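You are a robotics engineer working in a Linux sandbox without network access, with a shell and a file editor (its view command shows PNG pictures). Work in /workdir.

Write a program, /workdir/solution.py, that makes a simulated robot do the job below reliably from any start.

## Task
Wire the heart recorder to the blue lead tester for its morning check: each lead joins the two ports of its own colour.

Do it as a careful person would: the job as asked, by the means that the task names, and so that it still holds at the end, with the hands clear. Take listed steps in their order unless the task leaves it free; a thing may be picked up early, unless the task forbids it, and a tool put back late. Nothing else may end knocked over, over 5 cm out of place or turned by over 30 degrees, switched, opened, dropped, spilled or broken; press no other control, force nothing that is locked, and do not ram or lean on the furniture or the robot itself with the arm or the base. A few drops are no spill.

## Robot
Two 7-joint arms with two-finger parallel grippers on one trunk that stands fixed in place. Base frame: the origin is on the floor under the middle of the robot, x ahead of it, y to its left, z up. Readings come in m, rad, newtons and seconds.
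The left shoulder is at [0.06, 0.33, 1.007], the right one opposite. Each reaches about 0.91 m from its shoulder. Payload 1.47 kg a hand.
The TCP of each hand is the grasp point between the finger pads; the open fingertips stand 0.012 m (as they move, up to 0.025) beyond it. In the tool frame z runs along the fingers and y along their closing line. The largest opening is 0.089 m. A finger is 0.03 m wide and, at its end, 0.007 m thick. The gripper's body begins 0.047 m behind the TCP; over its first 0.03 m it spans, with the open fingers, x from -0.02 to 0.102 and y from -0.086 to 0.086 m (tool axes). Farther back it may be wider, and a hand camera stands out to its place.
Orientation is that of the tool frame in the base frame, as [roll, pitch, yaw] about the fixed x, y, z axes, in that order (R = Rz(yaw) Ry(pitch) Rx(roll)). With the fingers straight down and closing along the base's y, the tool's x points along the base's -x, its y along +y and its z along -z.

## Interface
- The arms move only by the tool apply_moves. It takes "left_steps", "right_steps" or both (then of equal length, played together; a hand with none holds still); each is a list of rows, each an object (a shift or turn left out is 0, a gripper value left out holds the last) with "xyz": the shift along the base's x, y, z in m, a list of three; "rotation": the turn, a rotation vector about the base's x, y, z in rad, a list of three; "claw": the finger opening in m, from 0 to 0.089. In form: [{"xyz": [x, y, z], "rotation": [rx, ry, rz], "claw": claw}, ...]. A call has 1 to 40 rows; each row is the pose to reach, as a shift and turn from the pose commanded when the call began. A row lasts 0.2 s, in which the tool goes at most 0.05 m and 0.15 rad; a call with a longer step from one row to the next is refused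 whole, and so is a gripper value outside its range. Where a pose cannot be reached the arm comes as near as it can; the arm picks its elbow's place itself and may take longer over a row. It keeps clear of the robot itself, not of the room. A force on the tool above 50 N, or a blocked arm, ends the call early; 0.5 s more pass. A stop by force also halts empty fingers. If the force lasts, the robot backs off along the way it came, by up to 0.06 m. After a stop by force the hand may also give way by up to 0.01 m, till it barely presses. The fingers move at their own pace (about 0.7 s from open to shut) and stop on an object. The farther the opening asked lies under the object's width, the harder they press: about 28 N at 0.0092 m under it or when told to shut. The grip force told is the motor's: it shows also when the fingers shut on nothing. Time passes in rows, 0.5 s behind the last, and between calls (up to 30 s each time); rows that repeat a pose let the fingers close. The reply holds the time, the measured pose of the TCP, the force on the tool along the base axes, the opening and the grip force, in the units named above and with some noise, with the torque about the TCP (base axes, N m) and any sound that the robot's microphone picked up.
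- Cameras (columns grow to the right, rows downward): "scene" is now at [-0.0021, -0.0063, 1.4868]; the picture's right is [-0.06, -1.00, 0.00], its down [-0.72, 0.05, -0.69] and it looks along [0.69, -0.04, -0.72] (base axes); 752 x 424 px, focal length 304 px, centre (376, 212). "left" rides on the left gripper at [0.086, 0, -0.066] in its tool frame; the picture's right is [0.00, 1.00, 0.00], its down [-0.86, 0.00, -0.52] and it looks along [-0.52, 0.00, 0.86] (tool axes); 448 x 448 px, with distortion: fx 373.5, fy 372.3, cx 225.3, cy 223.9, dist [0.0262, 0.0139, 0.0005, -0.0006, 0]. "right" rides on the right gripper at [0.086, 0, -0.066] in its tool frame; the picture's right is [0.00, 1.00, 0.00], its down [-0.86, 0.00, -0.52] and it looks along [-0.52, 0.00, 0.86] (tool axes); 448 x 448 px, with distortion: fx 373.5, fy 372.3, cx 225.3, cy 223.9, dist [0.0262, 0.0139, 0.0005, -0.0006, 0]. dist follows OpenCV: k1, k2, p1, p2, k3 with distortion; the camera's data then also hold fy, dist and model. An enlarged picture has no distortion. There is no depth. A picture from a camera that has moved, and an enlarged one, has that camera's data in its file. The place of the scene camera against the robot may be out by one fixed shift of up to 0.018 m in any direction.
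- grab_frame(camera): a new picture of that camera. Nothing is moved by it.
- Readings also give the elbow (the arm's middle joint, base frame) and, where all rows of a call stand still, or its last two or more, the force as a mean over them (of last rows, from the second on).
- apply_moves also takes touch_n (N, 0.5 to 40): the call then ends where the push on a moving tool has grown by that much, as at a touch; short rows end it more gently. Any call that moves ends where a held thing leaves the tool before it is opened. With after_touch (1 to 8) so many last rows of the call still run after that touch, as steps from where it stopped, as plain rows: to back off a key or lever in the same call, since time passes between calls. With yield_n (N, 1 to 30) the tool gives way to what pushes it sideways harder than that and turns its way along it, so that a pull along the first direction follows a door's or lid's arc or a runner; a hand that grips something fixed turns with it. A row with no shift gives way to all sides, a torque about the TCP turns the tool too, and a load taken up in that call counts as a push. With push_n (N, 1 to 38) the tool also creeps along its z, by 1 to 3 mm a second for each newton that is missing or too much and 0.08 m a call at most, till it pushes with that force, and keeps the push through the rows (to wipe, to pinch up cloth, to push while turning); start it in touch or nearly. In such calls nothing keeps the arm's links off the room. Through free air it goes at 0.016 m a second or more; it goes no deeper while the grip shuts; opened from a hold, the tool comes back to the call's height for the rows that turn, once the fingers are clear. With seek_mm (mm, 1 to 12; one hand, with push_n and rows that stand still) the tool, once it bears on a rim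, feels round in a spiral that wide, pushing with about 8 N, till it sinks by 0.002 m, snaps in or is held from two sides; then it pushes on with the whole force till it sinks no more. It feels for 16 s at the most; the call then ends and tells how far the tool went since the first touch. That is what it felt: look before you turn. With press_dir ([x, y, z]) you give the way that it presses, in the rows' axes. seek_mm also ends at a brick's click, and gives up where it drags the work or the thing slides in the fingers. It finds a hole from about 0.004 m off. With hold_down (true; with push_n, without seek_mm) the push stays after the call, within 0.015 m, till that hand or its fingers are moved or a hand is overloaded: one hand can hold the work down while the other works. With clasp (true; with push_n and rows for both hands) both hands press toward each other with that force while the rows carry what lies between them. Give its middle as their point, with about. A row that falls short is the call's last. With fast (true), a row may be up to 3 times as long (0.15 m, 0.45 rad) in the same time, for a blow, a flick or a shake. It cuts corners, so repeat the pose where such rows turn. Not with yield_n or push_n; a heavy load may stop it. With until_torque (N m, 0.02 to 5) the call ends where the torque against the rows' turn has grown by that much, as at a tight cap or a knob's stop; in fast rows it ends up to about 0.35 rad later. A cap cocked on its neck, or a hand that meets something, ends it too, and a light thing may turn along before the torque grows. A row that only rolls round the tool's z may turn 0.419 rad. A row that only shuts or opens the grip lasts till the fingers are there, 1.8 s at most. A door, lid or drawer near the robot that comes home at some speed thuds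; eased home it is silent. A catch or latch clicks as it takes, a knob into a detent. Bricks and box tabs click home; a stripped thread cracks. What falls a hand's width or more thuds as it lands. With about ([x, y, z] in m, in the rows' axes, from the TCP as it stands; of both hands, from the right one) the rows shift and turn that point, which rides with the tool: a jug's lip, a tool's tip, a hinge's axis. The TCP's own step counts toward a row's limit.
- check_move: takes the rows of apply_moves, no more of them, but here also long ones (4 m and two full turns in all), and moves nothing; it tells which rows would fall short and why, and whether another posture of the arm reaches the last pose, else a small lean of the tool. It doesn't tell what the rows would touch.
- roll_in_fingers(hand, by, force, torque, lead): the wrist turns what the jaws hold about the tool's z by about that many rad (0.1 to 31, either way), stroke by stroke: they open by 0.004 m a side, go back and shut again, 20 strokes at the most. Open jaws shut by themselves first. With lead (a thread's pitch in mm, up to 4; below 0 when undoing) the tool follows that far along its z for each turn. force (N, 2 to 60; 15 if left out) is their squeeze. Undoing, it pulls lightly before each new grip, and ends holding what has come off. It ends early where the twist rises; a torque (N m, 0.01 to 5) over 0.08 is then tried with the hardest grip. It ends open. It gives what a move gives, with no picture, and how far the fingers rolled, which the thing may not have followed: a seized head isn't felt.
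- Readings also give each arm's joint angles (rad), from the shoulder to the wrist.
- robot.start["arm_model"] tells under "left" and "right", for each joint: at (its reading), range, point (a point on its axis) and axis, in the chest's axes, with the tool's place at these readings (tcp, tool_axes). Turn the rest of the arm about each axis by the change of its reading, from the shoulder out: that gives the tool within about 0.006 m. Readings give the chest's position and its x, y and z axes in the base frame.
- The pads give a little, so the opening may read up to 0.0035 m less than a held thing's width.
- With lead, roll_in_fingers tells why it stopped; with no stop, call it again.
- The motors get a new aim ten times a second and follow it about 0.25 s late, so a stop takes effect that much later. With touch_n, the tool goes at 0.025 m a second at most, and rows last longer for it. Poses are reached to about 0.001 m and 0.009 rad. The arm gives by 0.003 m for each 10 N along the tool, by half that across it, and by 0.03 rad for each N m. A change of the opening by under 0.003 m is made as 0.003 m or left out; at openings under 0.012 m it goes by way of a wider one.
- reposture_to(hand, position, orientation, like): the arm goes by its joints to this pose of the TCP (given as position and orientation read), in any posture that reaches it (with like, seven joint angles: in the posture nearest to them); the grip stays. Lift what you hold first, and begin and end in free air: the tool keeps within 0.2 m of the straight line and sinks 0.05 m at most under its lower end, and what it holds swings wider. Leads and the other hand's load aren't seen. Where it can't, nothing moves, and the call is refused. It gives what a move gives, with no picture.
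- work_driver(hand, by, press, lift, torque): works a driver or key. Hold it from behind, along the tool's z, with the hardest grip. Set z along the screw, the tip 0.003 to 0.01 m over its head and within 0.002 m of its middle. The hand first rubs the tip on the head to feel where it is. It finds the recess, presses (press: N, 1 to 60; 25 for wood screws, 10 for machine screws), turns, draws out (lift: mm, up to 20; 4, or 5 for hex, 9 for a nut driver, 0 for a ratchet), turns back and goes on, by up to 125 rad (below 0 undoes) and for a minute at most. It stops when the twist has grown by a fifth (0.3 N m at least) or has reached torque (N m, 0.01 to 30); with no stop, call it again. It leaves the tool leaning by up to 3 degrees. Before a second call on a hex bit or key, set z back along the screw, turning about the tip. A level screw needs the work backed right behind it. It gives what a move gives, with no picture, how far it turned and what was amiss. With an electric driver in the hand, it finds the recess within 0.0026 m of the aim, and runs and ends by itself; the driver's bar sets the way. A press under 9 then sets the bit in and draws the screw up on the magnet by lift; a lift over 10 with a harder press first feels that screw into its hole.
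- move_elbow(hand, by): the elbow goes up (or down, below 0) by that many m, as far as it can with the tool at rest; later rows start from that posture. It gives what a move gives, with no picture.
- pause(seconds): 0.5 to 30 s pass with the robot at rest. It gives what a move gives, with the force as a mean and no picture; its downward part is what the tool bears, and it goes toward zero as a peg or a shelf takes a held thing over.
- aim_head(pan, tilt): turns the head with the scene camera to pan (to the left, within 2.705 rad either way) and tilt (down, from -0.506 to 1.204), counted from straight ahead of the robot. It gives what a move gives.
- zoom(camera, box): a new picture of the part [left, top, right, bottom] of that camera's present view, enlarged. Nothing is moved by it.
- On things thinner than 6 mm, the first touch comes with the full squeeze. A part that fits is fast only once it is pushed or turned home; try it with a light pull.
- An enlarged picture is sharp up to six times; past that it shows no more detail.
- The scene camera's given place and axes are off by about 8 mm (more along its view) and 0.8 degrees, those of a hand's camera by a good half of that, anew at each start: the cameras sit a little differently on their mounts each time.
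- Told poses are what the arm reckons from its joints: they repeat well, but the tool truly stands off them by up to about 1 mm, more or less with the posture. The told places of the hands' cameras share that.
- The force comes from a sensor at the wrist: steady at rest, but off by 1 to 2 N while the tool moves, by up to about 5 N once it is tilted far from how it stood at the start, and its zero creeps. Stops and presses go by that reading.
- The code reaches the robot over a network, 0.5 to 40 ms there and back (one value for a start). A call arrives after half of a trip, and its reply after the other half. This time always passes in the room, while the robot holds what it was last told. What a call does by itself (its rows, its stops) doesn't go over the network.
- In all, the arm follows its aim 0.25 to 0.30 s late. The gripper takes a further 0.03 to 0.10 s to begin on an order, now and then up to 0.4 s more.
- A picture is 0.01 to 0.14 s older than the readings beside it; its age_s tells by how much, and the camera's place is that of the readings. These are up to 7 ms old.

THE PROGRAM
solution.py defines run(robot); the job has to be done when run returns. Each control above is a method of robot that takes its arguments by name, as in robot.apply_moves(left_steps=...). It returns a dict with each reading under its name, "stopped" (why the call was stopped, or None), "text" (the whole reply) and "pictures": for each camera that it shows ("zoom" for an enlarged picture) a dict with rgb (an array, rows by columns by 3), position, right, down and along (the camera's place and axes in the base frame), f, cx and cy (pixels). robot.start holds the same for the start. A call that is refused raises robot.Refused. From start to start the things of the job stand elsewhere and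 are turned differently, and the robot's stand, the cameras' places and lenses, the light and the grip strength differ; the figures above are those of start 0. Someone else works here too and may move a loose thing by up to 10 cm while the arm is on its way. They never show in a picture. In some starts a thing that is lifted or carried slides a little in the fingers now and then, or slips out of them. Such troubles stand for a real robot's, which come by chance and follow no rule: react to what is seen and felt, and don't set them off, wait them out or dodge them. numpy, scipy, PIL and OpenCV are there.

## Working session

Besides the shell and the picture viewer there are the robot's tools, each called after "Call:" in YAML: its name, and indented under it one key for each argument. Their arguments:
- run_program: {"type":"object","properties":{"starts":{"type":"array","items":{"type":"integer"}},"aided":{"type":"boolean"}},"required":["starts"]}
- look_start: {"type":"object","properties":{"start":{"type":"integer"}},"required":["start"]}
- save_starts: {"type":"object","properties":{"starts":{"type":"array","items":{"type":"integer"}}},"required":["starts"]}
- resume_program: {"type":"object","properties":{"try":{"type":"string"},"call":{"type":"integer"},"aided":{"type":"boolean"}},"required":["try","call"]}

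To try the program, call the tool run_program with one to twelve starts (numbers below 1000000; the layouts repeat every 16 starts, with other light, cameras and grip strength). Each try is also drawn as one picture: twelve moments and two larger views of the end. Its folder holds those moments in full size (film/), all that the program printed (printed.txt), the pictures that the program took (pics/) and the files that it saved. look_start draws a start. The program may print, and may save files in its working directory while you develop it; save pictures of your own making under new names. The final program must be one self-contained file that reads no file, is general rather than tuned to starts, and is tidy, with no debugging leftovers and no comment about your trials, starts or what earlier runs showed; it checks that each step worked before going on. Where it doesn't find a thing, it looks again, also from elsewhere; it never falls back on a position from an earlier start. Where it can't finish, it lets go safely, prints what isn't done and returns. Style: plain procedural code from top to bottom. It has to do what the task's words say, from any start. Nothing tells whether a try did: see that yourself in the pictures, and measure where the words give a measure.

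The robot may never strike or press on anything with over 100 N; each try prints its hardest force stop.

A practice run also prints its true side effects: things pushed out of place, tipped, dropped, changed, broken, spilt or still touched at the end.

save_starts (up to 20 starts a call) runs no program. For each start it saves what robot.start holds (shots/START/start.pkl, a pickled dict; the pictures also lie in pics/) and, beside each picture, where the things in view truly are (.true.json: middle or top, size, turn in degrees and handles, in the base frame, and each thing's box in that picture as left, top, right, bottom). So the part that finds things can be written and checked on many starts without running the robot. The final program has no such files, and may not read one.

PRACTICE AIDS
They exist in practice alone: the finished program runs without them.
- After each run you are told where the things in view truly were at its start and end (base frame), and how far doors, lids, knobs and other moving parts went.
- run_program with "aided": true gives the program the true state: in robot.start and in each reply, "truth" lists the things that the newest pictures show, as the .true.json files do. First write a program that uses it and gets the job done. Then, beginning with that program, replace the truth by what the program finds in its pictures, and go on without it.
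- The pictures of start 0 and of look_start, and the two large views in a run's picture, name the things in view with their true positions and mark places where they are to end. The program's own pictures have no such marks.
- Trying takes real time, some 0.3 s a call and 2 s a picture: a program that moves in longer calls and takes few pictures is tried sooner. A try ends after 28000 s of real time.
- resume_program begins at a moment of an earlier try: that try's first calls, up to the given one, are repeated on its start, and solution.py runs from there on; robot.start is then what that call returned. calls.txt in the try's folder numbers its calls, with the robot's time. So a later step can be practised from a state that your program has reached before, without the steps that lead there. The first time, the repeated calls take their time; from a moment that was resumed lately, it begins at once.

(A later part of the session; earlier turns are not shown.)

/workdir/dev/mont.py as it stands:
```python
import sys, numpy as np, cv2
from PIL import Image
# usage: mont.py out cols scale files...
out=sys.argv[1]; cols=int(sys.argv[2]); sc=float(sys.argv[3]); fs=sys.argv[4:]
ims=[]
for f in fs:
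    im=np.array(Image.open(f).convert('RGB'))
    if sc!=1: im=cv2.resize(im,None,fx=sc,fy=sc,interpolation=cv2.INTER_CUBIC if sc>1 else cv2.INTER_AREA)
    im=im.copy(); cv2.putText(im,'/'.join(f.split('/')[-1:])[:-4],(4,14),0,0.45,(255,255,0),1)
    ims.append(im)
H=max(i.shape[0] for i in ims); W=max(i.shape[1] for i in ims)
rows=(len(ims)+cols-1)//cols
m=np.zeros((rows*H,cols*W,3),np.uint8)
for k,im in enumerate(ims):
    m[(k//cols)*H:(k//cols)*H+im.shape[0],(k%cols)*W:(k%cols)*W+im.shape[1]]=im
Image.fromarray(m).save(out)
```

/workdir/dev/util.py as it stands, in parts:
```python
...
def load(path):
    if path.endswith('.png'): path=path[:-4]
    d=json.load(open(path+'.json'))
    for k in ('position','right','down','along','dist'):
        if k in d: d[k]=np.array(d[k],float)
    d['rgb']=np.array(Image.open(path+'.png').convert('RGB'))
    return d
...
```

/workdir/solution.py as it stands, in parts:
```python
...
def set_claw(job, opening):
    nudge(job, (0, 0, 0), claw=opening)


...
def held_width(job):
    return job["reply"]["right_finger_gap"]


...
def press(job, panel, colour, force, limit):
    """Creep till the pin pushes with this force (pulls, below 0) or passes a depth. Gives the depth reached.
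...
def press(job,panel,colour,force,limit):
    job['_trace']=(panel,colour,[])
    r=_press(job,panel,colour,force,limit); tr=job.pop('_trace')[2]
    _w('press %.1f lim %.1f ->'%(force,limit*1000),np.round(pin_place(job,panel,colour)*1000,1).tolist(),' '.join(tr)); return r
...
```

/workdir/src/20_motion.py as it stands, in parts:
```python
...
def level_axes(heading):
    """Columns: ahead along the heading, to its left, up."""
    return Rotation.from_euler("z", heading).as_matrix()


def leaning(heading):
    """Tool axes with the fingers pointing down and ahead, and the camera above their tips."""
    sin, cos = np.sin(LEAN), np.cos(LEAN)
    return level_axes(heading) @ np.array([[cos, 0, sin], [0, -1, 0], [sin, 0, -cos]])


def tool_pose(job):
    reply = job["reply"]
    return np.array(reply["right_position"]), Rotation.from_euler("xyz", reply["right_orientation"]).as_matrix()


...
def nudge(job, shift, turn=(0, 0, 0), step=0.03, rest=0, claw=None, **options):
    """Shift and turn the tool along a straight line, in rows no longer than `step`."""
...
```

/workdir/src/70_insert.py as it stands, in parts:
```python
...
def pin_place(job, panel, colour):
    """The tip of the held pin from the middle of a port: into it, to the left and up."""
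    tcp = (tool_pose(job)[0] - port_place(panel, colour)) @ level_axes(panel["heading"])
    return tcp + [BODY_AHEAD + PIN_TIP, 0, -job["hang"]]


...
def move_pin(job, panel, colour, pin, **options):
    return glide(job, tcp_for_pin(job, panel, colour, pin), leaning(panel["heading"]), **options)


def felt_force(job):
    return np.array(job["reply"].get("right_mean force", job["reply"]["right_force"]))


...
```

```bash
cd /workdir; awk '/> push_home/{b=""} {b=b"\n"$0} /< push_home/{ if (b ~ /press 16/) print b}' runs/015_start0/log.txt runs/015_start2/log.txt runs/015_start3/log.txt | sed 's/^ *//' | grep -v "press 6.0\|press 0.5\|^$\|< push" | sed 's/lim [-0-9.]* //' | cut -c1-250; grep -B6 -A3 snap runs/015_start1/log.txt | cut -c1-250
```

```text
> push_home #279 t=382.8
press 12.0 -> [9.7, 0.0, -0.5] 5.6:-5.4,-0.9,1.0 8.3:-4.2,0.1,0.4 9.0:-7.3,-0.9,1.6 9.6:-9.9,-1.7,2.0 9.6:-10.1,-1.1,1.7 9.7:-12.7,-2.9,2.7
press -7.0 -> [6.2, -0.9, 1.3] 9.7:-6.9,0.1,-0.3 9.6:-3.2,1.6,-1.7 9.5:-0.0,2.5,-1.9 9.4:3.1,3.1,-2.3 9.2:4.3,2.4,-1.7 7.4:3.8,2.0,-1.3 6.2:3.8,2.1,-1.2
press 16.0 -> [10.2, 0.5, -0.6] 6.2:0.6,-0.7,1.0 6.4:-1.4,-1.2,1.7 7.4:-4.0,-1.1,1.4 8.7:-6.0,-1.5,2.2 9.1:-7.7,-1.7,1.9 9.8:-10.5,-2.7,2.3 10.1:-13.5,-3.2,2.7 10.2:-15.9,-4.2,3.4
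press -7.0 -> [7.1, -0.7, 0.9] 10.2:-11.1,-1.5,1.8 10.1:-6.3,0.6,-0.7 10.0:-2.9,1.6,-1.8 10.0:-0.2,2.5,-2.2 9.7:2.8,2.6,-2.4 8.2:4.0,2.6,-1.8 7.1:4.1,1.8,-1.6
press 20.0 -> [11.6, 0.5, -0.7] 7.1:0.1,0.3,-0.1 7.3:-3.8,-0.8,1.2 8.5:-5.1,-0.9,1.5 9.4:-7.7,-1.3,2.2 10.1:-10.1,-1.9,2.1 10.5:-12.3,-2.7,2.3 10.8:-15.6,-3.6,3.1 11.0:-17.7,-4.1,2.8 11.6:-20.2,-3.9,3.3
press -7.0 -> [6.8, -1.0, 0.7] 11.5:-14.4,-1.8,0.6 11.5:-9.2,0.7,-1.0 11.4:-5.2,2.0,-2.1 11.3:-2.5,2.3,-2.1 11.1:0.7,3.0,-2.6 11.0:2.8,3.6,-2.7 9.7:4.3,2.7,-2.2 9.0:4.0,2.4,-2.2 6.8:4.0,2.4,-2.0
> push_home #475 t=647.5
press 12.0 -> [8.8, 0.2, -0.7] 4.7:-5.2,-0.5,1.2 7.3:-3.8,-0.3,0.8 7.9:-6.3,-0.9,1.9 8.4:-8.3,-0.9,1.7 8.8:-12.7,-0.8,2.5
press -7.0 -> [5.6, -0.1, 1.3] 8.8:-7.7,-0.1,-0.6 8.7:-3.1,0.4,-2.1 8.6:0.0,0.9,-2.5 8.1:3.1,1.1,-2.7 7.7:5.2,1.1,-2.0 6.4:4.4,0.8,-1.2 5.6:4.4,0.5,-1.0
press 16.0 -> [8.9, 0.4, -1.2] 5.6:1.8,0.0,1.8 5.9:-1.1,0.3,1.5 6.8:-4.5,-0.3,0.2 7.8:-6.7,-0.8,2.0 8.0:-10.2,-1.3,1.9 8.4:-12.7,-0.7,2.4 8.8:-15.2,-0.6,2.4 8.9:-15.2,-0.6,2.2 8.9:-16.6,-1.0,2.9
press -7.0 -> [5.9, -0.1, 0.7] 8.9:-11.7,-0.1,-0.3 8.8:-9.2,0.3,-1.4 8.8:-3.8,-0.1,-2.1 8.4:-2.4,-0.0,-2.9 8.2:0.9,0.2,-1.3 7.1:4.2,0.5,-1.4 5.9:4.0,0.4,-1.5
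press 20.0 -> [9.8, 0.6, -1.5] 5.9:-0.0,-0.3,1.9 6.1:-3.2,-0.1,1.9 7.0:-4.7,-0.3,1.6 8.5:-6.5,-0.1,2.0 9.0:-8.6,-0.2,2.3 9.3:-13.2,-0.5,2.7 9.6:-17.2,-1.3,4.2 9.7:-19.0,-1.9,4.0 9.7:-19.0,-1.8,3.9 9.8:-20.3,-1.2,3.2
press -7.0 -> [9.0, -0.3, 1.7] 9.8:-15.9,-0.6,1.5 9.7:-11.0,0.3,-1.3 9.6:-7.3,1.0,-2.0 9.6:-4.0,0.7,-2.2 9.5:-1.8,1.4,-3.1 9.3:1.6,2.2,-3.8 9.2:5.2,2.2,-4.2 9.0:6.8,2.5,-4.8
> push_home #713 t=943.7
press 12.0 -> [5.0, 1.6, 1.5] 2.9:-6.3,-0.6,-0.1 3.6:-8.4,-0.6,-0.9 4.4:-9.9,-0.5,-1.4 4.7:-10.5,-0.4,-1.2 5.0:-12.2,-0.4,-1.4
press -7.0 -> [0.9, 1.8, 4.4] 5.0:-8.5,-0.0,-2.4 5.0:-4.7,0.1,-2.7 4.7:-2.5,0.3,-1.8 3.1:0.1,0.2,0.1 0.9:0.3,0.1,0.1
press 16.0 -> [12.3, 1.5, -2.0] 3.3:0.1,0.2,-0.1 4.8:-1.3,-0.1,0.5 4.8:-5.3,-0.5,1.6 5.1:-9.2,-0.8,2.4 5.6:-12.7,-0.9,2.8 6.0:-14.5,-0.1,3.0 6.3:-14.0,0.1,2.0 6.9:-14.5,0.2,0.7 7.7:-14.2,0.3,-0.1 8.8:-13.7,0.5,-1.6 9.6:-14.0,0.5,-2.2 10.6:-14.2,0.1,-
press -7.0 -> [8.2, 1.1, 3.5] 12.3:-8.3,0.2,-5.0 12.5:-5.3,0.4,-3.5 12.4:-3.0,0.4,-1.9 12.6:-0.5,-0.1,0.1 10.2:0.1,-0.0,0.2 8.2:0.1,0.0,0.3
press 20.0 -> [12.2, 1.2, 3.5] 10.3:-0.1,0.0,0.2 12.2:-0.0,0.2,0.1
press -7.0 -> [8.3, 1.3, 3.4] 10.2:0.0,0.1,0.2 8.3:-0.0,0.0,0.2
> push_home #59 t=94.2
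press 12.0 -> [8.0, 0.2, -0.6] 3.2:-4.3,-0.1,0.8 6.0:-4.9,0.5,0.5 7.0:-6.3,0.3,1.3 7.6:-8.7,0.6,1.7 7.9:-10.7,0.6,2.1 8.0:-12.2,-0.2,3.0
press -7.0 -> [5.0, 0.2, 1.4] 8.0:-8.4,0.5,0.4 7.9:-4.3,0.5,-1.2 7.7:-0.7,0.8,-2.8 7.5:3.3,0.9,-2.5 7.4:5.1,0.7,-2.2 6.2:4.6,0.2,-2.1 5.0:4.8,0.0,-1.0
press 16.0 -> [7.9, 0.9, -1.2] 4.7:1.6,-0.4,1.9 4.7:-1.2,0.7,1.6 6.0:-4.5,0.6,0.3 6.8:-6.5,0.4,2.1 7.2:-8.8,0.6,2.1 7.6:-12.7,0.6,3.5 7.7:-14.8,0.0,3.4 7.9:-16.7,-0.1,4.0
press -7.0 -> [4.8, 0.5, 1.5] 7.9:-11.2,0.4,1.0 7.8:-6.8,0.4,-0.6 7.7:-2.8,0.9,-2.0 7.2:-0.8,0.9,-2.9 7.4:1.5,0.3,-2.4 6.3:4.7,0.4,-2.0 4.8:4.4,0.3,-1.8
press 20.0 -> [8.4, 1.0, -1.3] 4.8:-0.5,-0.2,1.9 5.0:-3.5,-0.3,1.6 7.1:-4.6,-0.0,1.6 7.6:-6.9,0.0,2.5 7.7:-8.9,0.1,2.7 7.9:-13.7,-0.7,4.3 8.2:-17.0,-0.7,4.4 8.4:-19.3,-1.3,4.5
press -7.0 -> [7.6, 0.7, 1.9] 8.4:-13.7,-0.6,1.3 8.3:-9.7,-0.6,-0.3 8.2:-4.9,0.1,-1.9 8.0:-2.7,-0.1,-2.9 7.8:-0.7,0.3,-3.2 7.7:1.9,-0.1,-3.8 7.6:6.6,0.3,-3.9
> push_home #202 t=280.3
press 12.0 -> [8.5, -0.3, -1.2] 4.1:-4.3,-1.1,1.2 5.8:-4.9,-1.2,0.9 7.4:-5.4,-1.3,0.2 8.0:-7.9,-1.4,1.0 8.5:-10.7,-1.6,1.9 8.5:-12.9,-1.8,3.1
press -7.0 -> [4.7, -0.6, 0.9] 8.5:-7.5,-0.5,-0.0 8.3:-3.3,-0.2,-1.5 8.3:-0.1,0.7,-2.0 8.2:3.9,1.1,-2.1 7.0:4.9,1.1,-1.4 6.5:4.7,1.1,-1.4 4.7:4.7,1.0,-1.3
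press 16.0 -> [9.0, -0.4, -1.3] 4.6:2.1,0.5,1.0 5.0:-1.4,0.4,2.1 6.5:-4.5,0.1,1.5 7.6:-6.9,-0.3,2.1 8.3:-9.4,-0.3,1.9 8.8:-12.2,-0.5,2.6 8.8:-14.5,-0.8,3.2 9.0:-16.0,-0.8,3.0
press -7.0 -> [8.2, -0.4, 1.2] 8.9:-11.3,-0.4,0.9 8.8:-6.8,-0.0,-0.7 8.7:-3.0,0.3,-2.1 8.6:-0.2,0.3,-2.9 8.4:3.3,0.3,-2.5 8.3:6.2,0.6,-3.3 8.2:7.7,0.6,-2.9
> push_home #276 t=375.7
press 12.0 -> [7.8, 0.2, -0.7] 5.0:-3.1,0.8,0.3 6.6:-3.1,0.7,0.1 7.2:-6.4,0.8,1.4 7.4:-9.5,0.6,2.5 7.8:-11.5,0.6,2.5
press -7.0 -> [2.3, 0.4, 0.8] 7.8:-9.2,0.6,1.6 7.5:-3.0,0.7,-1.3 7.4:-0.6,0.5,-2.2 7.4:3.0,0.2,-1.9 5.0:3.0,0.1,-1.1 2.3:1.0,0.1,0.8
press 16.0 -> [8.1, 0.1, -1.3] 2.6:-1.2,0.0,1.2 4.7:-3.3,0.1,1.2 6.7:-3.2,0.0,1.1 7.1:-6.3,-0.0,2.0 7.3:-8.6,-0.0,2.0 7.8:-12.5,0.0,2.9 7.9:-14.7,-0.0,3.2 8.1:-16.0,-0.1,2.9
press -7.0 -> [7.0, 0.1, 2.7] 8.0:-11.8,-0.0,1.1 7.9:-7.3,0.1,-0.4 7.9:-3.5,0.2,-1.3 7.8:-0.6,-0.1,-2.1 7.5:3.2,-0.1,-1.8 7.3:5.2,-0.1,-1.9 7.0:7.2,-0.1,-2.3
> push_home #349 t=469.1
press 12.0 -> [7.7, 0.2, 0.1] 3.3:-6.5,-0.1,0.5 6.0:-5.6,0.0,0.1 6.8:-7.9,-0.2,1.2 7.2:-10.7,-0.3,2.2 7.7:-11.7,-0.3,1.8
press -7.0 -> [-0.0, 0.6, -1.1] 7.7:-7.7,-0.2,0.0 7.6:-3.2,-0.1,-1.7 7.5:1.7,-0.1,-2.7 7.3:6.0,-0.2,-2.7 6.3:5.7,-0.2,-1.8 5.0:5.2,-0.0,-1.6 5.0:5.1,0.0,-1.6 -0.0:0.3,-0.1,1.3
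press 16.0 -> [7.9, 0.5, -1.6] 2.1:-2.3,0.4,0.4 2.9:-4.4,0.3,1.1 3.7:-7.2,0.2,1.1 6.3:-5.4,0.2,0.4 6.8:-8.2,0.0,1.5 7.6:-12.8,-0.2,3.3 7.7:-14.8,-0.2,3.2 7.7:-14.8,-0.2,3.0 7.9:-16.3,-0.3,2.3
press -7.0 -> [7.0, 0.4, 1.5] 7.8:-12.2,-0.2,0.9 7.7:-7.5,0.1,-0.8 7.6:-3.7,0.2,-1.9 7.6:-0.7,0.2,-2.1 7.2:3.2,0.2,-2.9 7.0:5.1,0.4,-3.0 7.0:7.2,0.9,-3.5
> push_home #478 t=632.8
press 12.0 -> [10.4, 0.1, -0.1] 5.0:-4.3,-1.7,1.1 6.0:-6.2,-1.8,1.7 8.4:-4.4,-1.4,1.2 9.2:-6.7,-1.0,1.3 9.9:-9.2,-1.1,2.0 10.4:-11.6,-1.2,2.3
press -7.0 -> [7.1, -0.4, 1.1] 10.3:-8.5,-1.2,1.4 10.3:-2.8,0.7,-2.2 10.1:0.5,1.8,-2.8 9.9:4.5,2.7,-3.0 9.2:4.4,2.1,-2.2 7.1:3.6,2.0,-1.9
press 16.0 -> [10.3, 0.3, -0.9] 7.2:-1.3,0.7,1.1 8.1:-4.0,-0.2,2.7 8.7:-5.2,-0.5,2.7 9.3:-8.1,-0.6,2.9 9.5:-9.9,-0.5,2.4 10.1:-14.7,-1.6,3.8 10.3:-16.4,-1.5,3.8
press -7.0 -> [9.4, -0.1, 1.5] 10.2:-11.4,-0.5,1.6 10.2:-6.2,0.8,-0.2 10.1:-2.6,1.2,-2.2 9.8:-0.5,0.7,-3.0 9.5:3.2,0.9,-3.1 9.4:6.0,1.3,-4.2 9.4:7.4,1.4,-3.8
> push_home #212 t=331.9
press 12.0 -> [9.8, 0.9, -1.2] 4.5:-3.9,-0.2,0.7 5.9:-7.3,-1.3,1.2 8.5:-4.8,0.1,0.1 8.8:-6.8,-0.3,0.5 9.7:-10.5,-2.6,1.5 9.7:-10.5,-1.9,1.5 9.8:-12.1,-2.5,2.1
press -7.0 -> [2.0, 1.2, -0.4] 9.7:-8.5,-0.9,-0.0 9.8:-5.1,1.0,-1.2 9.7:-1.7,2.1,-1.9 9.6:0.9,2.8,-1.9 9.3:3.8,3.4,-1.9 8.3:5.0,3.2,-1.2 7.6:4.5,2.4,-0.8 7.1:5.1,2.3,-1.0 2.0:-0.0,-0.2,0.4
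press 16.0 -> [10.4, 1.4, -1.0] 2.5:-3.2,-1.4,1.2 4.6:-2.8,-1.2,0.9 5.4:-5.8,-2.1,1.9 6.2:-7.6,-2.6,2.3 9.1:-5.8,-1.3,0.7 9.4:-8.1,-1.7,1.4 10.0:-12.4,-4.0,2.3 10.1:-13.8,-3.7,2.6 10.3:-14.9,-3.7,2.1 10.4:-16.6,-4.3,2.5
press -7.0 -> [6.7, 0.0, 0.6] 10.4:-11.3,-1.3,-0.3 10.3:-7.8,-0.2,-1.3 10.3:-3.3,1.9,-2.1 10.2:-0.3,2.9,-2.0 10.2:2.6,3.5,-1.9 9.9:4.6,3.1,-1.8 9.5:5.4,3.0,-1.9 8.1:5.1,2.5,-1.5 8.1:4.1,1.2,-0.3 6.7:5.0,2.1,-0.5
press 20.0 -> [11.0, 1.8, -1.1] 6.7:2.9,0.6,0.6 6.9:-0.9,-1.6,1.9 7.0:-3.7,-2.3,2.0 8.6:-4.2,-1.5,1.7 9.1:-6.4,-1.8,1.9 9.7:-8.9,-3.0,2.0 10.1:-11.3,-3.2,2.0 10.5:-13.6,-4.1,2.7 10.8:-16.9,-5.1,3.6 11.0:-19.6,-5.5,3.4
press -7.0 -> [10.4, 0.0, 0.6] 10.9:-15.4,-3.4,2.0 10.9:-9.9,-0.4,-0.9 11.0:-6.4,0.7,-1.8 10.9:-3.6,1.4,-1.6 10.6:-0.8,2.5,-2.2 10.5:2.1,3.3,-2.3 10.4:4.8,3.8,-2.1 10.4:7.2,4.9,-3.3
    < face_port True
    > find_hole #53 t=89.1
      press 3.5 lim 6.0 -> [-1.8, 5.1, -0.6] -1.8:-2.5,0.0,-0.0 -1.8:-5.5,-0.7,1.1
      press 3.5 lim 1.2 -> [2.2, 0.6, 0.1] 0.4:-1.3,2.1,-0.5 2.2:-2.0,1.7,-0.6
    < find_hole -0.0018
    > push_home #62 t=101.1
      !! #68 apply_moves [0.6853, -0.3583, 0.8053] [-7.1, 1.2, 1.1] 0.0124 None ['heard: snap']
      press 12.0 lim 9.7 -> [10.7, 0.2, 0.3] 3.3:-2.5,1.3,-0.2 5.0:-2.5,1.4,-0.3 6.3:-5.0,1.6,0.7 7.6:-7.0,0.4,0.9 8.6:-7.2,0.3,0.8 10.7:-7.1,0.2,1.0
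      press -7.0 lim 7.7 -> [10.2, 0.2, 1.1] 10.6:-3.3,-0.1,-0.8 10.5:0.9,0.1,-2.2 10.5:3.9,-0.1,-2.0 10.2:7.1,-0.2,-2.2
      press 6.0 lim 11.7 -> [10.8, 0.3, -0.7] 10.2:3.4,-0.1,-0.8 10.2:-0.8,-1.4,1.3 10.5:-4.0,-2.0,2.7 10.7:-5.2,-1.3,2.4 10.8:-7.3,-1.4,3.3
```

```bash
cd /workdir; for s in 0 1 2 3; do awk '/< find_hole/{f=$3*1000} /press 12/{ sub(/^ */,""); split($0,a,"["); split(a[2],b,","); printf "%.1f | %s\n", b[1]-f, $0}' runs/015_start$s/log.txt; done | sort -n | sed 's/press 12.0 lim [-0-9.]* -> //' | cut -c1-220; grep -n "snap\|click" runs/015_start*/calls.txt runs/015_start*/printed.txt | head; tail -3 runs/015_start1/calls.txt | cut -c1-200
```

```text
4.7 | [5.0, 1.6, 1.5] 2.9:-6.3,-0.6,-0.1 3.6:-8.4,-0.6,-0.9 4.4:-9.9,-0.5,-1.4 4.7:-10.5,-0.4,-1.2 5.0:-12.2,-0.4,-1.4
5.7 | [3.3, 0.2, 0.4] 1.0:-6.7,0.1,1.3 2.1:-8.8,-0.0,1.3 2.4:-10.3,-0.2,1.5 2.9:-11.1,-0.0,1.5 3.3:-11.5,-0.0,1.3
7.3 | [6.9, 0.2, 0.6] 3.3:-6.1,-0.5,1.4 3.7:-8.4,-0.9,1.2 6.4:-7.4,-0.9,0.1 6.9:-10.1,-1.6,1.2 6.9:-11.9,-0.8,0.9
7.8 | [7.8, 0.2, -0.7] 5.0:-3.1,0.8,0.3 6.6:-3.1,0.7,0.1 7.2:-6.4,0.8,1.4 7.4:-9.5,0.6,2.5 7.8:-11.5,0.6,2.5
8.3 | [7.5, -0.1, -2.6] 3.1:-4.4,-0.7,1.6 4.2:-7.0,-1.4,1.6 4.2:-9.7,-1.9,2.0 4.3:-10.9,-1.2,1.7 6.6:-9.4,-0.9,0.5 7.4:-9.2,-0.5,0.6 7.5:-12.7,-0.7,1.8
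8.4 | [7.7, 0.2, 0.1] 3.3:-6.5,-0.1,0.5 6.0:-5.6,0.0,0.1 6.8:-7.9,-0.2,1.2 7.2:-10.7,-0.3,2.2 7.7:-11.7,-0.3,1.8
8.4 | [8.3, -0.2, -0.8] 4.0:-5.7,-0.9,1.8 4.8:-7.8,-0.7,2.0 7.0:-5.9,-0.5,0.1 8.0:-9.4,-0.9,1.3 8.2:-10.8,-1.0,1.7 8.3:-13.1,-1.1,2.8
8.4 | [8.8, 0.2, -0.7] 4.7:-5.2,-0.5,1.2 7.3:-3.8,-0.3,0.8 7.9:-6.3,-0.9,1.9 8.4:-8.3,-0.9,1.7 8.8:-12.7,-0.8,2.5
8.4 | [10.1, 1.0, -0.8] 5.4:-4.9,0.7,1.0 6.5:-7.7,-0.8,1.8 9.1:-6.0,-0.5,1.2 9.5:-8.9,-1.4,1.7 9.7:-10.5,-1.5,1.7 10.1:-12.0,-1.4,1.9
8.5 | [8.0, 0.2, -0.6] 3.2:-4.3,-0.1,0.8 6.0:-4.9,0.5,0.5 7.0:-6.3,0.3,1.3 7.6:-8.7,0.6,1.7 7.9:-10.7,0.6,2.1 8.0:-12.2,-0.2,3.0
8.5 | [8.9, 0.0, -0.8] 4.4:-5.4,0.3,1.1 5.2:-7.2,0.2,0.9 8.0:-5.9,0.3,0.2 8.5:-8.6,0.1,1.3 8.8:-10.4,0.2,1.3 8.9:-12.7,0.1,1.9
8.5 | [9.8, 0.9, -1.2] 4.5:-3.9,-0.2,0.7 5.9:-7.3,-1.3,1.2 8.5:-4.8,0.1,0.1 8.8:-6.8,-0.3,0.5 9.7:-10.5,-2.6,1.5 9.7:-10.5,-1.9,1.5 9.8:-12.1,-2.5,2.1
8.6 | [8.5, -0.3, -1.2] 4.1:-4.3,-1.1,1.2 5.8:-4.9,-1.2,0.9 7.4:-5.4,-1.3,0.2 8.0:-7.9,-1.4,1.0 8.5:-10.7,-1.6,1.9 8.5:-12.9,-1.8,3.1
8.6 | [8.5, 0.0, -0.6] 4.0:-5.6,-0.1,1.4 6.1:-5.6,-0.1,1.2 7.5:-5.9,0.1,0.8 7.9:-8.7,-0.1,1.8 8.5:-12.3,-0.5,2.7
8.6 | [9.6, 0.6, -1.0] 5.4:-6.5,-0.5,1.8 7.4:-5.0,-0.4,0.9 8.4:-7.1,-0.5,1.3 9.0:-10.0,-0.0,2.2 9.1:-10.6,-0.0,1.7 9.6:-12.1,-0.5,2.0
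8.6 | [6.8, 0.3, -0.3] 2.1:-6.0,-0.9,1.1 3.0:-8.0,-1.0,1.4 5.6:-5.7,-0.6,0.7 6.0:-8.6,-1.3,1.3 6.4:-11.0,-1.1,1.5 6.5:-11.0,-1.1,1.4 6.8:-12.7,-1.1,1.1
8.8 | [9.1, 0.5, -1.3] 4.7:-3.5,0.7,0.3 6.9:-3.7,0.3,0.4 7.9:-4.8,0.4,1.0 8.6:-7.2,-0.6,1.8 8.8:-10.2,-1.1,2.3 9.1:-12.0,-1.4,2.8
8.9 | [8.2, -0.0, -0.7] 2.8:-3.7,0.8,-0.6 5.2:-5.4,0.3,-0.3 7.0:-6.3,0.4,1.3 7.5:-8.1,0.4,1.3 7.8:-10.3,0.4,1.6 8.2:-11.3,0.4,1.2
8.9 | [9.7, 0.0, -0.5] 5.6:-5.4,-0.9,1.0 8.3:-4.2,0.1,0.4 9.0:-7.3,-0.9,1.6 9.6:-9.9,-1.7,2.0 9.6:-10.1,-1.1,1.7 9.7:-12.7,-2.9,2.7
9.0 | [8.5, 0.0, -0.3] 4.0:-4.8,-0.2,0.0 5.9:-5.1,-0.6,0.1 7.2:-7.5,-0.7,1.2 7.7:-9.2,-0.8,1.5 8.3:-11.0,-0.6,1.3 8.5:-11.9,-0.8,1.6
9.0 | [8.8, 0.5, -0.4] 3.7:-4.8,-1.4,1.5 4.5:-6.8,-2.2,1.9 7.1:-4.4,-1.3,0.6 8.0:-7.8,-2.5,1.6 8.5:-10.6,-2.6,2.1 8.6:-10.8,-1.8,1.5 8.8:-12.6,-2.2,2.0
9.3 | [7.6, 0.6, -0.6] 2.9:-4.5,0.8,1.2 5.4:-4.0,0.7,0.8 6.0:-6.2,0.4,1.5 6.8:-8.3,0.3,1.2 7.5:-10.3,-0.5,1.9 7.6:-12.5,-0.5,2.2
9.5 | [9.0, 0.4, -0.2] 4.1:-4.1,-0.0,0.7 5.6:-4.4,-0.1,0.6 7.1:-6.1,-0.6,1.5 7.9:-7.9,-1.2,2.1 8.5:-10.2,-1.5,1.9 9.0:-11.6,-1.9,2.1
9.5 | [10.4, 0.1, -0.1] 5.0:-4.3,-1.7,1.1 6.0:-6.2,-1.8,1.7 8.4:-4.4,-1.4,1.2 9.2:-6.7,-1.0,1.3 9.9:-9.2,-1.1,2.0 10.4:-11.6,-1.2,2.3
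9.5 | [10.9, 0.6, -0.3] 6.0:-4.2,-0.6,1.0 7.3:-4.5,-0.6,1.4 9.1:-6.0,-0.6,2.1 9.8:-8.5,-0.8,2.4 10.6:-10.4,-1.1,2.2 10.9:-11.5,-1.4,1.9
9.6 | [9.5, 0.2, -1.5] 4.1:-4.0,0.6,0.1 6.8:-3.0,0.4,-0.3 7.8:-5.8,0.6,0.9 8.6:-8.2,0.1,1.4 9.3:-9.3,0.2,0.9 9.3:-10.7,0.3,1.2 9.5:-12.6,0.3,1.7
10.0 | [9.5, 0.3, -0.9] 5.4:-2.9,-0.7,0.2 7.0:-4.0,-0.7,0.7 7.8:-6.1,-0.7,1.4 8.6:-8.5,-0.6,2.1 9.2:-10.0,-0.6,2.0 9.5:-11.8,-1.3,1.8
10.1 | [10.0, 0.5, -0.3] 4.6:-3.5,1.3,-0.6 7.1:-3.7,0.5,-0.6 8.3:-6.1,0.0,0.7 8.9:-8.5,-0.1,1.6 9.2:-9.2,0.1,0.8 9.8:-10.5,0.5,0.9 10.0:-11.7,0.4,1.3
11.8 | [11.3, 0.0, -0.4] 3.7:-3.1,0.1,0.5 6.4:-3.2,0.1,0.4 7.5:-5.5,0.2,1.2 8.5:-8.1,0.2,2.1 9.0:-9.1,0.2,1.7 9.6:-10.9,0.1,2.0 9.7:-11.1,0.1,1.9 11.3:-9.7,0.1,1.4
12.2 | [10.4, -0.0, -0.6] 4.1:-3.4,0.1,1.2 5.7:-4.0,0.0,1.4 6.5:-5.9,-0.2,1.8 7.0:-7.7,-0.2,1.7 8.1:-10.0,-0.2,2.1 9.2:-10.3,-0.0,1.5 9.2:-10.1,-0.0,1.5 10.4:-10.2,-0.1,1.3
12.3 | [11.2, 0.9, -1.1] 3.1:-3.1,0.7,0.3 5.7:-3.3,0.3,0.6 7.1:-4.8,0.2,1.2 8.2:-7.8,-0.0,1.6 8.7:-9.2,-0.2,1.6 9.1:-10.0,-0.2,1.0 10.0:-10.7,-0.1,1.1 11.2:-10.5,-0.8,1.3
12.5 | [10.7, 0.2, 0.3] 3.3:-2.5,1.3,-0.2 5.0:-2.5,1.4,-0.3 6.3:-5.0,1.6,0.7 7.6:-7.0,0.4,0.9 8.6:-7.2,0.3,0.8 10.7:-7.1,0.2,1.0
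537 733.7 s grab_frame
538 735.3 s reposture_to
539 735.3 s grab_frame
```

```bash
cd /workdir; grep -v TRUTH runs/015_start2/log.txt | sed -n '/> take_plug/,/> push_home/p' | head -22 | cut -c1-170
cat > dev/x_head.py <<'EOF'

def show(job,tag=''):
    r=job['reply']; p=job['P']; A=level_axes(p['heading'])
    F=(felt_force(job)-job['zero force'])@A; T=(np.array(r['right_ft_torque'])-job['zero torque'])@A
    pos,tool=tool_pose(job); rot=np.degrees(Rotation.from_matrix(tool@leaning(p['heading']).T).as_rotvec()@A)
    M=T-np.cross([0.036,0,-job['hang']],F)
    snd=[l for l in r['text'].split('\n') if 'heard' in l]
    print('%-8s pin %5.1f %4.1f %4.1f rot %4.1f %4.1f %4.1f F %5.1f %4.1f %4.1f M %3.0f %3.0f %3.0f'%(tag,*(pin_place(job,p,job['C'])*1000),*rot,*F,*(M*1000)),*snd,r['stopped'] or '',file=LOG)
    return F
LOG=open('x.txt','w')
def setup(robot,middle,heading,order,colour,hang,zero=(0,0,0)):
    p={'middle':np.array(middle),'heading':heading,'order':order,'plugged':[]}
    return {'robot':robot,'reply':robot.start,'P':p,'C':colour,'hang':hang,'zero force':np.array(zero,float),'zero torque':np.zeros(3)}
def st(job,d,rot=(0,0,0),tag='',**k):
    A=level_axes(job['P']['heading']); w=A@np.radians(rot); r=A@[0.036,0,-job['hang']]
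    nudge(job,A@np.array(d)/1000-np.cross(w,r),w,rest=2,**k); return show(job,tag)
def out(job,pin=(-0.004,0,0)):
    for _ in range(14):
        if pin_place(job,job['P'],job['C'])[0]<-0.001: break
        st(job,(-3,0,0),tag='out')
    move_pin(job,job['P'],job['C'],pin,rest=2); move_pin(job,job['P'],job['C'],pin,rest=2)
    job['zero force']=felt_force(job); job['zero torque']=np.array(job['reply']['right_ft_torque']); show(job,'zero')
def until(job,F):
    for _ in range(20):
        f=st(job,(2 if -(felt_force(job)-job['zero force'])[0]<F-5 else 1,0,0),tag='in')
        if -f[0]>F or pin_place(job,job['P'],job['C'])[0]>0.016: break
EOF
python3 - <<'EOF'
import pickle
j=pickle.load(open('/workdir/runs/015_start2/job.pkl','rb')); print(j['panels'])
EOF
```

```text
  > take_plug {position:[0.6332, -0.1275, 0.769], heading:1.5735, opening:0.0190, backwards:False, clutter:9.5948, cost:10.5315} #35 t=60.6
    = touch_down 0.7406 d=0.0003
  < take_plug firm
    hang 0.0231 gap 0.0124
  > plug_in #42 t=72.4
    > face_port #42 t=72.4
      > carry [0.6135, -0.2064, 0.8054] 0.0316 #42 t=72.4
      < carry True
      pic 48
      = refit_panel [red, green, black] {score:0.7976, middle:[0.7031, -0.1401, 0.7823], heading:0.0305, name:recorder}
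      pic 51
      = refit_panel [red, green, black] {score:0.7976, middle:[0.703, -0.1394, 0.7823], heading:0.0304, name:recorder}
    < face_port True
    > find_hole #51 t=83.8
      press 3.5 lim 6.0 -> [-0.5, 5.4, 0.2] -0.5:-2.9,0.1,1.6
      press 3.5 lim 2.5 -> [2.5, 0.1, 0.3] 1.4:-0.0,-0.1,-0.2 2.5:-1.9,0.5,0.3
    < find_hole -0.0005
    > push_home #59 t=94.2
  > take_plug {position:[0.5993, -0.0137, 0.769], heading:1.7208, opening:0.0190, backwards:False, clutter:1.2345, cost:1.2345} #123 t=172.1
    = touch_down 0.7405 d=0.0002
  < take_plug firm
    hang 0.0234 gap 0.0124
[{'score': np.float32(0.797635), 'middle': array([ 0.7033265 , -0.13934249,  0.78231232]), 'heading': np.float64(0.028619842931728572), 'order': ('white', 'black', 'green', 'red'), 'plugged': ['red', 'black', 'white'], 'name': 'recorder', 'size': array([0.24 , 0.21 , 0.085])}, {'score': np.float32(0.867113), 'middle': array([ 0.72216377, -0.36269833,  0.78231232]), 'heading': np.float64(-0.1823757385381092), 'order': ('black', 'white', 'red', 'green'), 'plugged': ['black', 'green', 'red', 'white'], 'name': 'tester', 'size': array([0.14 , 0.186, 0.085])}]
```

```bash
cd /workdir; cat > dev/x1.py <<'EOF'
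def run(robot):
    job=setup(robot,[0.703,-0.1394,0.7823],0.0304,('white','black','green','red'),'red',0.0231)
    nudge(job,(0,0,0),rest=2)
    out(job)
    robot.zoom(camera='right',box=[164,180,284,300])
    until(job,11)
    robot.zoom(camera='right',box=[164,180,284,300])
    for name,d,rot in (('up',(0,0,1),(0,0,0)),('left',(0,1,0),(0,0,0)),('pitch',(0,0,0),(0,1,0)),('yaw',(0,0,0),(0,0,1))):
        for s in (1,1,-1,-1,-1,-1,1,1):
            f=st(job,s*np.array(d),s*np.array(rot),tag='%s%+d'%(name,s))
            if -f[0]<9 and pin_place(job,job['P'],job['C'])[0]<0.0145: st(job,(1,0,0),tag='more')
    robot.zoom(camera='right',box=[164,180,284,300])
    until(job,14)
    robot.zoom(camera='right',box=[164,180,284,300])
    out(job)
    LOG.close()
EOF
cat src/[1-7]*.py dev/x_head.py dev/x1.py > solution.py
```

```text
(no output)
```

Call:
resume_program:
  try: "015_start2"
  call: 51
  aided: true

```text
start 2: the program ran to its end; ended at 147 s after 60 calls; force stops 0; side effects: w red lead a is still touched; picture: runs/016_start2/film.png
truly, at the start (base frame, m): green lead middle [0.669, -0.386, 0.742]; green plug middle [0.669, -0.19, 0.746], turned 6.0 degrees; green plug middle [0.669, -0.582, 0.746], turned 6.0 degrees; white lead middle [0.56, -0.229, 0.742]; white plug middle [0.542, -0.034, 0.746], turned 11.0 degrees; white plug middle [0.578, -0.424, 0.746], turned 11.0 degrees; red lead middle [0.633, -0.307, 0.743]; red plug middle [0.63, -0.111, 0.746], turned 4.0 degrees; red plug middle [0.632, -0.503, 0.746], turned 5.0 degrees; black lead middle [0.622, -0.192, 0.742]; black plug middle [0.595, 0.002, 0.746], turned 14.0 degrees; black plug middle [0.649, -0.386, 0.746], turned 15.0 degrees; round tape measure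 middle [0.6, 0.08, 0.749], turned -90.0 degrees; rounds card middle [0.645, 0.179, 0.797], turned -180.0 degrees; thick memo pad middle [0.695, 0.073, 0.748], turned -87.0 degrees; small ward tablet middle [0.645, 0.255, 0.802], turned -180.0 degrees
truly, at the end (base frame, m): green lead middle [0.669, -0.386, 0.742]; green plug middle [0.669, -0.19, 0.746], turned 6.0 degrees; white lead middle [0.559, -0.229, 0.742]; white plug middle [0.542, -0.034, 0.746], turned 12.0 degrees; white plug middle [0.577, -0.424, 0.746], turned -177.0 degrees; red lead middle [0.607, -0.358, 0.75]; red plug middle [0.673, -0.202, 0.782], turned 94.0 degrees; black lead middle [0.622, -0.192, 0.742]; black plug middle [0.595, 0.002, 0.746], turned 14.0 degrees; heart recorder middle [0.822, -0.134, 0.783], turned -88.0 degrees; lead tester middle [0.79, -0.374, 0.783], turned -100.0 degrees; thick memo pad middle [0.695, 0.073, 0.748], turned -87.0 degrees; round tape measure middle [0.6, 0.08, 0.749], turned -90.0 degrees; chart marker middle [0.791, 0.145, 0.758], turned -90.0 degrees; rounds card middle [0.645, 0.179, 0.797], turned -180.0 degrees; chart marker middle [0.835, 0.145, 0.758], turned -90.0 degrees
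truly, parts that move: orange clipboard pen flap turns from 0 (shut) to 91 (open) degrees: 90 at the start, 90 to 90 on the way, 90 at the end
```

```bash
cd /workdir; d=$(ls -d runs/* | tail -1); echo $d; cat $d/x.txt; python3 dev/mont.py dev/a.png 4 0.8 $d/pics/*zoom.png
```

```text
runs/016_start2
zero     pin  -4.0  0.5  0.6 rot  0.2  0.1 -0.0 F   0.0  0.0  0.0 M   0   0   0 
in       pin  -2.0  0.1  0.1 rot  0.2  0.1 -0.0 F  -0.0  0.2 -0.1 M  -4 -24 -16 
in       pin  -0.1  0.6  0.1 rot  0.2  0.1 -0.0 F  -0.2  0.1  0.0 M  -4 -22  -5 
in       pin   1.4 -0.3  0.3 rot  0.2  0.1 -0.0 F  -0.5 -0.3  0.2 M -14 -23 -10 
in       pin   2.8 -0.0  0.2 rot  0.1  0.2 -0.1 F  -3.5 -0.9  1.0 M   2 -53   4 
in       pin   3.7 -0.3  0.3 rot  0.1  0.3 -0.1 F  -6.0 -1.3  1.6 M  -0 -58   6 
in       pin   6.2  0.3 -0.4 rot  0.1  0.4 -0.1 F  -5.1 -1.5  0.8 M -13 -49 -14 
in       pin   7.1  0.0 -0.3 rot  0.1  0.5 -0.1 F  -6.6 -1.1  1.1 M -21 -20 -29 
in       pin   7.6  0.1 -0.5 rot  0.1  0.6 -0.1 F  -8.0 -1.4  1.6 M -35 -17 -31 
in       pin   7.6  0.1 -0.5 rot  0.1  0.6  0.0 F  -9.2 -0.8  2.1 M -27  -6 -31 
in       pin   7.7  0.3 -0.6 rot  0.0  0.8 -0.1 F -11.8 -1.5  3.1 M -60   1 -55 
up+1     pin   7.7  0.3 -0.6 rot  0.0  0.9 -0.1 F -11.2 -1.5  1.9 M -60  13 -47 
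up+1     pin   7.8  0.3 -0.6 rot -0.0  1.0 -0.0 F -10.3 -1.3  0.5 M -43 -28 -42 
up-1     pin   7.8  0.3 -0.6 rot  0.0  0.9 -0.1 F -11.3 -1.5  1.9 M -49   8 -36 
up-1     pin   7.8  0.3 -0.7 rot  0.0  0.8 -0.1 F -12.1 -1.6  3.4 M -56  43 -51 
up-1     pin   7.8  0.3 -0.9 rot  0.0  0.8 -0.1 F -12.7 -1.7  4.6 M -54  76 -39 
up-1     pin   7.9  0.1 -1.2 rot  0.0  0.7 -0.1 F -13.2 -1.7  5.8 M -64  95 -38 
up+1     pin   7.9  0.1 -1.1 rot  0.0  0.8 -0.1 F -12.0 -1.4  3.6 M -70  66 -48 
up+1     pin   8.0  0.1 -1.1 rot -0.0  0.9 -0.0 F -11.2 -1.3  2.2 M -53  45 -42 
left+1   pin   8.0  0.1 -1.1 rot -0.0  0.9 -0.0 F -11.1 -1.4  2.0 M -62  48 -51 
left+1   pin   8.0  0.2 -1.0 rot -0.1  1.0 -0.2 F -11.9 -2.3  2.4 M -70  24 -47 
left-1   pin   8.0  0.2 -1.0 rot -0.1  1.0 -0.2 F -11.9 -2.3  2.4 M -69  44 -46 
left-1   pin   8.0  0.2 -1.0 rot  0.0  1.0 -0.1 F -11.2 -1.4  2.0 M -60  66 -59 
left-1   pin   8.0  0.1 -1.1 rot  0.1  0.9  0.0 F -10.5 -0.3  1.6 M -56  57 -69 
left-1   pin   8.0  0.0 -1.1 rot  0.1  0.9  0.1 F  -9.7  0.6  1.2 M -49  31 -73 
left+1   pin   8.0  0.0 -1.0 rot  0.1  0.9  0.1 F -10.3  0.0  1.5 M -44  26 -30 
left+1   pin   8.0  0.0 -1.0 rot  0.1  0.9  0.1 F -10.5 -0.2  1.6 M -49  46 -43 
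pitch+1  pin   8.5  0.5 -0.7 rot -0.1  1.7  0.0 F -11.2 -1.0  2.3 M -42  16 -35 
pitch+1  pin   8.8  0.6 -0.3 rot -0.1  2.9 -0.0 F -10.4 -0.7  1.7 M -39 -27 -55 
pitch-1  pin   8.5  0.6 -0.7 rot -0.2  2.1  0.0 F -10.9 -0.6  1.6 M -40  48 -39 
pitch-1  pin   8.1  0.3 -1.0 rot -0.1  0.9  0.1 F  -8.8 -0.5  0.9 M -11  52 -30 
more     pin   8.1  0.4 -1.0 rot -0.2  1.0  0.0 F -11.2 -1.6  2.1 M  -6  49 -12 
pitch-1  pin   7.8  0.5 -1.4 rot -0.2  0.2 -0.1 F -12.4 -1.6  3.4 M   3  57  -3 
pitch-1  pin   7.4  0.5 -1.8 rot -0.3 -1.1 -0.1 F -12.0 -1.0  3.4 M -19 136 -35 
pitch+1  pin   8.3  0.5 -1.3 rot -0.2  0.3 -0.1 F -13.1 -1.4  3.3 M -30  77 -30 
pitch+1  pin   8.7  0.6 -0.9 rot -0.3  1.2 -0.2 F -13.2 -1.6  3.0 M   4  31 -22 
yaw+1    pin   8.8 -0.3 -1.0 rot  0.1  1.1  1.1 F -12.8 -0.6  2.8 M -29  26 -38 
yaw+1    pin   8.8 -0.6 -1.1 rot -0.4  1.0  2.0 F -10.4 -0.8  1.7 M -24  53 -71 
yaw-1    pin   8.8 -0.2 -1.1 rot -0.2  0.9  1.2 F -11.1 -1.2  2.0 M -25  58 -17 
yaw-1    pin   8.8  0.4 -0.6 rot  0.1  1.1  0.2 F -11.1 -1.0  1.9 M -40  45 -25 
yaw-1    pin   8.7  1.0 -1.0 rot -0.4  0.8 -0.7 F -12.0 -1.0  3.4 M -60  58 -43 
yaw-1    pin   8.9  1.5 -0.8 rot -0.1  1.1 -1.8 F -11.3 -1.3  2.3 M -14  43  76 
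yaw+1    pin   8.9  1.0 -0.9 rot -0.3  1.1 -0.9 F -10.6 -0.8  2.1 M -56  34 -42 
yaw+1    pin   8.8  0.5 -1.1 rot -0.2  0.8  0.0 F -11.3 -1.1  3.0 M -26 101 -49 
in       pin   8.9  0.5 -1.0 rot -0.2  0.9  0.1 F -12.6 -0.6  2.6 M  -9  64 -39 
in       pin   8.9  0.6 -1.0 rot -0.2  1.0  0.1 F -16.4 -1.6  5.1 M -34 109 -23 
out      pin   8.8  0.5 -1.1 rot -0.2  0.7  0.0 F  -9.3 -1.0  2.4 M -20 113 -25 
out      pin   8.7  0.5 -0.9 rot -0.2  0.4  0.1 F  -2.3 -0.0 -2.4 M  -5  22 -10 
out      pin   8.4  0.5  0.4 rot -0.1  0.0  0.1 F   0.7 -0.3 -2.2 M -23 -32 -31 
out      pin   6.6  0.6  0.5 rot -0.1 -0.2  0.1 F   4.7  0.1 -1.8 M -12  34 -13 
out      pin   1.2  0.4  0.6 rot -0.1  0.0  0.1 F  -0.1  0.2  0.0 M -35  -1 -27 
out      pin  -1.9  0.2  0.6 rot -0.1  0.0  0.1 F  -0.3  0.3  0.0 M -37 -15 -40 
zero     pin  -4.1 -0.0  0.5 rot -0.1  0.0  0.1 F   0.0  0.0  0.0 M   0   0   0 
```

View /workdir/dev/a.png

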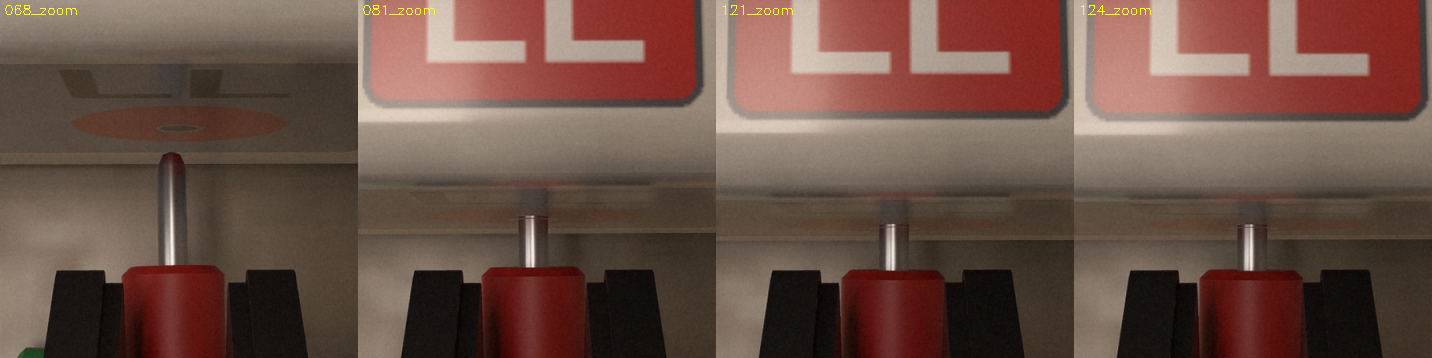

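```bash
cd /workdir; cat >> dev/x_head.py <<'EOF'
def zoom(job,box=[164,180,284,300]):
    r=job['robot'].zoom(camera='right',box=box)
    print('   zoom',[(t['name'][:9],t['centre'],t['yaw'],t['tilt']) for t in r['truth'] if t['name']==job['C']+' plug' or 'recorder' in t['name'] or 'tester' in t['name']],file=LOG)
EOF
cat > dev/x2.py <<'EOF'
def run(robot):
    job=setup(robot,[0.703,-0.1394,0.7823],0.0304,('white','black','green','red'),'red',0.0231)
    nudge(job,(0,0,0),rest=2)
    out(job)
    until(job,12); zoom(job)
    until(job,17); zoom(job)
    until(job,21); zoom(job)
    press(job,job['P'],'red',0.5,0); show(job,'relax')
    set_claw(job,0.018); zoom(job)
    st(job,(-30,0,0)); st(job,(0,0,-13.5)); zoom(job)
    set_claw(job,0); show(job,'gap%.1f'%(held_width(job)*1000)); zoom(job)
    for k in range(22):
        f=st(job,(1.5,0,0),tag='sh')
        if k%4==3: zoom(job)
        if -f[0]>34: break
    zoom(job)
    st(job,(-5,0,0)); set_claw(job,0.018); st(job,(-15,0,0)); zoom(job)
    LOG.close()
EOF
cat src/[1-7]*.py dev/x_head.py dev/x2.py > solution.py
```

```text
(no output)
```

Call:
resume_program:
  try: "015_start2"
  call: 51
  aided: true

```text
start 2: the program ran to its end; ended at 134 s after 55 calls; force stops 0; side effects: w red lead is still touched; picture: runs/017_start2/film.png
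truly, at the start (base frame, m): green lead middle [0.669, -0.386, 0.742]; green plug middle [0.669, -0.19, 0.746], turned 6.0 degrees; green plug middle [0.669, -0.582, 0.746], turned 6.0 degrees; white lead middle [0.56, -0.229, 0.742]; white plug middle [0.542, -0.034, 0.746], turned 11.0 degrees; white plug middle [0.578, -0.424, 0.746], turned 11.0 degrees; red lead middle [0.633, -0.307, 0.743]; red plug middle [0.63, -0.111, 0.746], turned 4.0 degrees; red plug middle [0.632, -0.503, 0.746], turned 5.0 degrees; black lead middle [0.622, -0.192, 0.742]; black plug middle [0.595, 0.002, 0.746], turned 14.0 degrees; black plug middle [0.649, -0.386, 0.746], turned 15.0 degrees; round tape measure middle [0.6, 0.08, 0.749], turned -90.0 degrees; rounds card middle [0.645, 0.179, 0.797], turned -180.0 degrees; thick memo pad middle [0.695, 0.073, 0.748], turned -87.0 degrees; small ward tablet middle [0.645, 0.255, 0.802], turned -180.0 degrees
truly, at the end (base frame, m): green lead middle [0.669, -0.386, 0.742]; green plug middle [0.669, -0.19, 0.746], turned 6.0 degrees; white lead middle [0.559, -0.229, 0.742]; white plug middle [0.542, -0.034, 0.746], turned 12.0 degrees; red lead middle [0.613, -0.352, 0.749]; red plug middle [0.687, -0.202, 0.781], turned 79.0 degrees; black lead middle [0.622, -0.192, 0.742]; black plug middle [0.595, 0.002, 0.746], turned 14.0 degrees; heart recorder middle [0.823, -0.134, 0.783], turned -88.0 degrees; lead tester middle [0.79, -0.374, 0.783], turned -100.0 degrees; thick memo pad middle [0.695, 0.073, 0.748], turned -87.0 degrees; round tape measure middle [0.6, 0.08, 0.749], turned -90.0 degrees; chart marker middle [0.791, 0.145, 0.758], turned -90.0 degrees; rounds card middle [0.645, 0.179, 0.797], turned -180.0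 degrees; chart marker middle [0.835, 0.145, 0.758], turned -90.0 degrees; pen rest middle [0.835, 0.145, 0.748], turned -90.0 degrees
```

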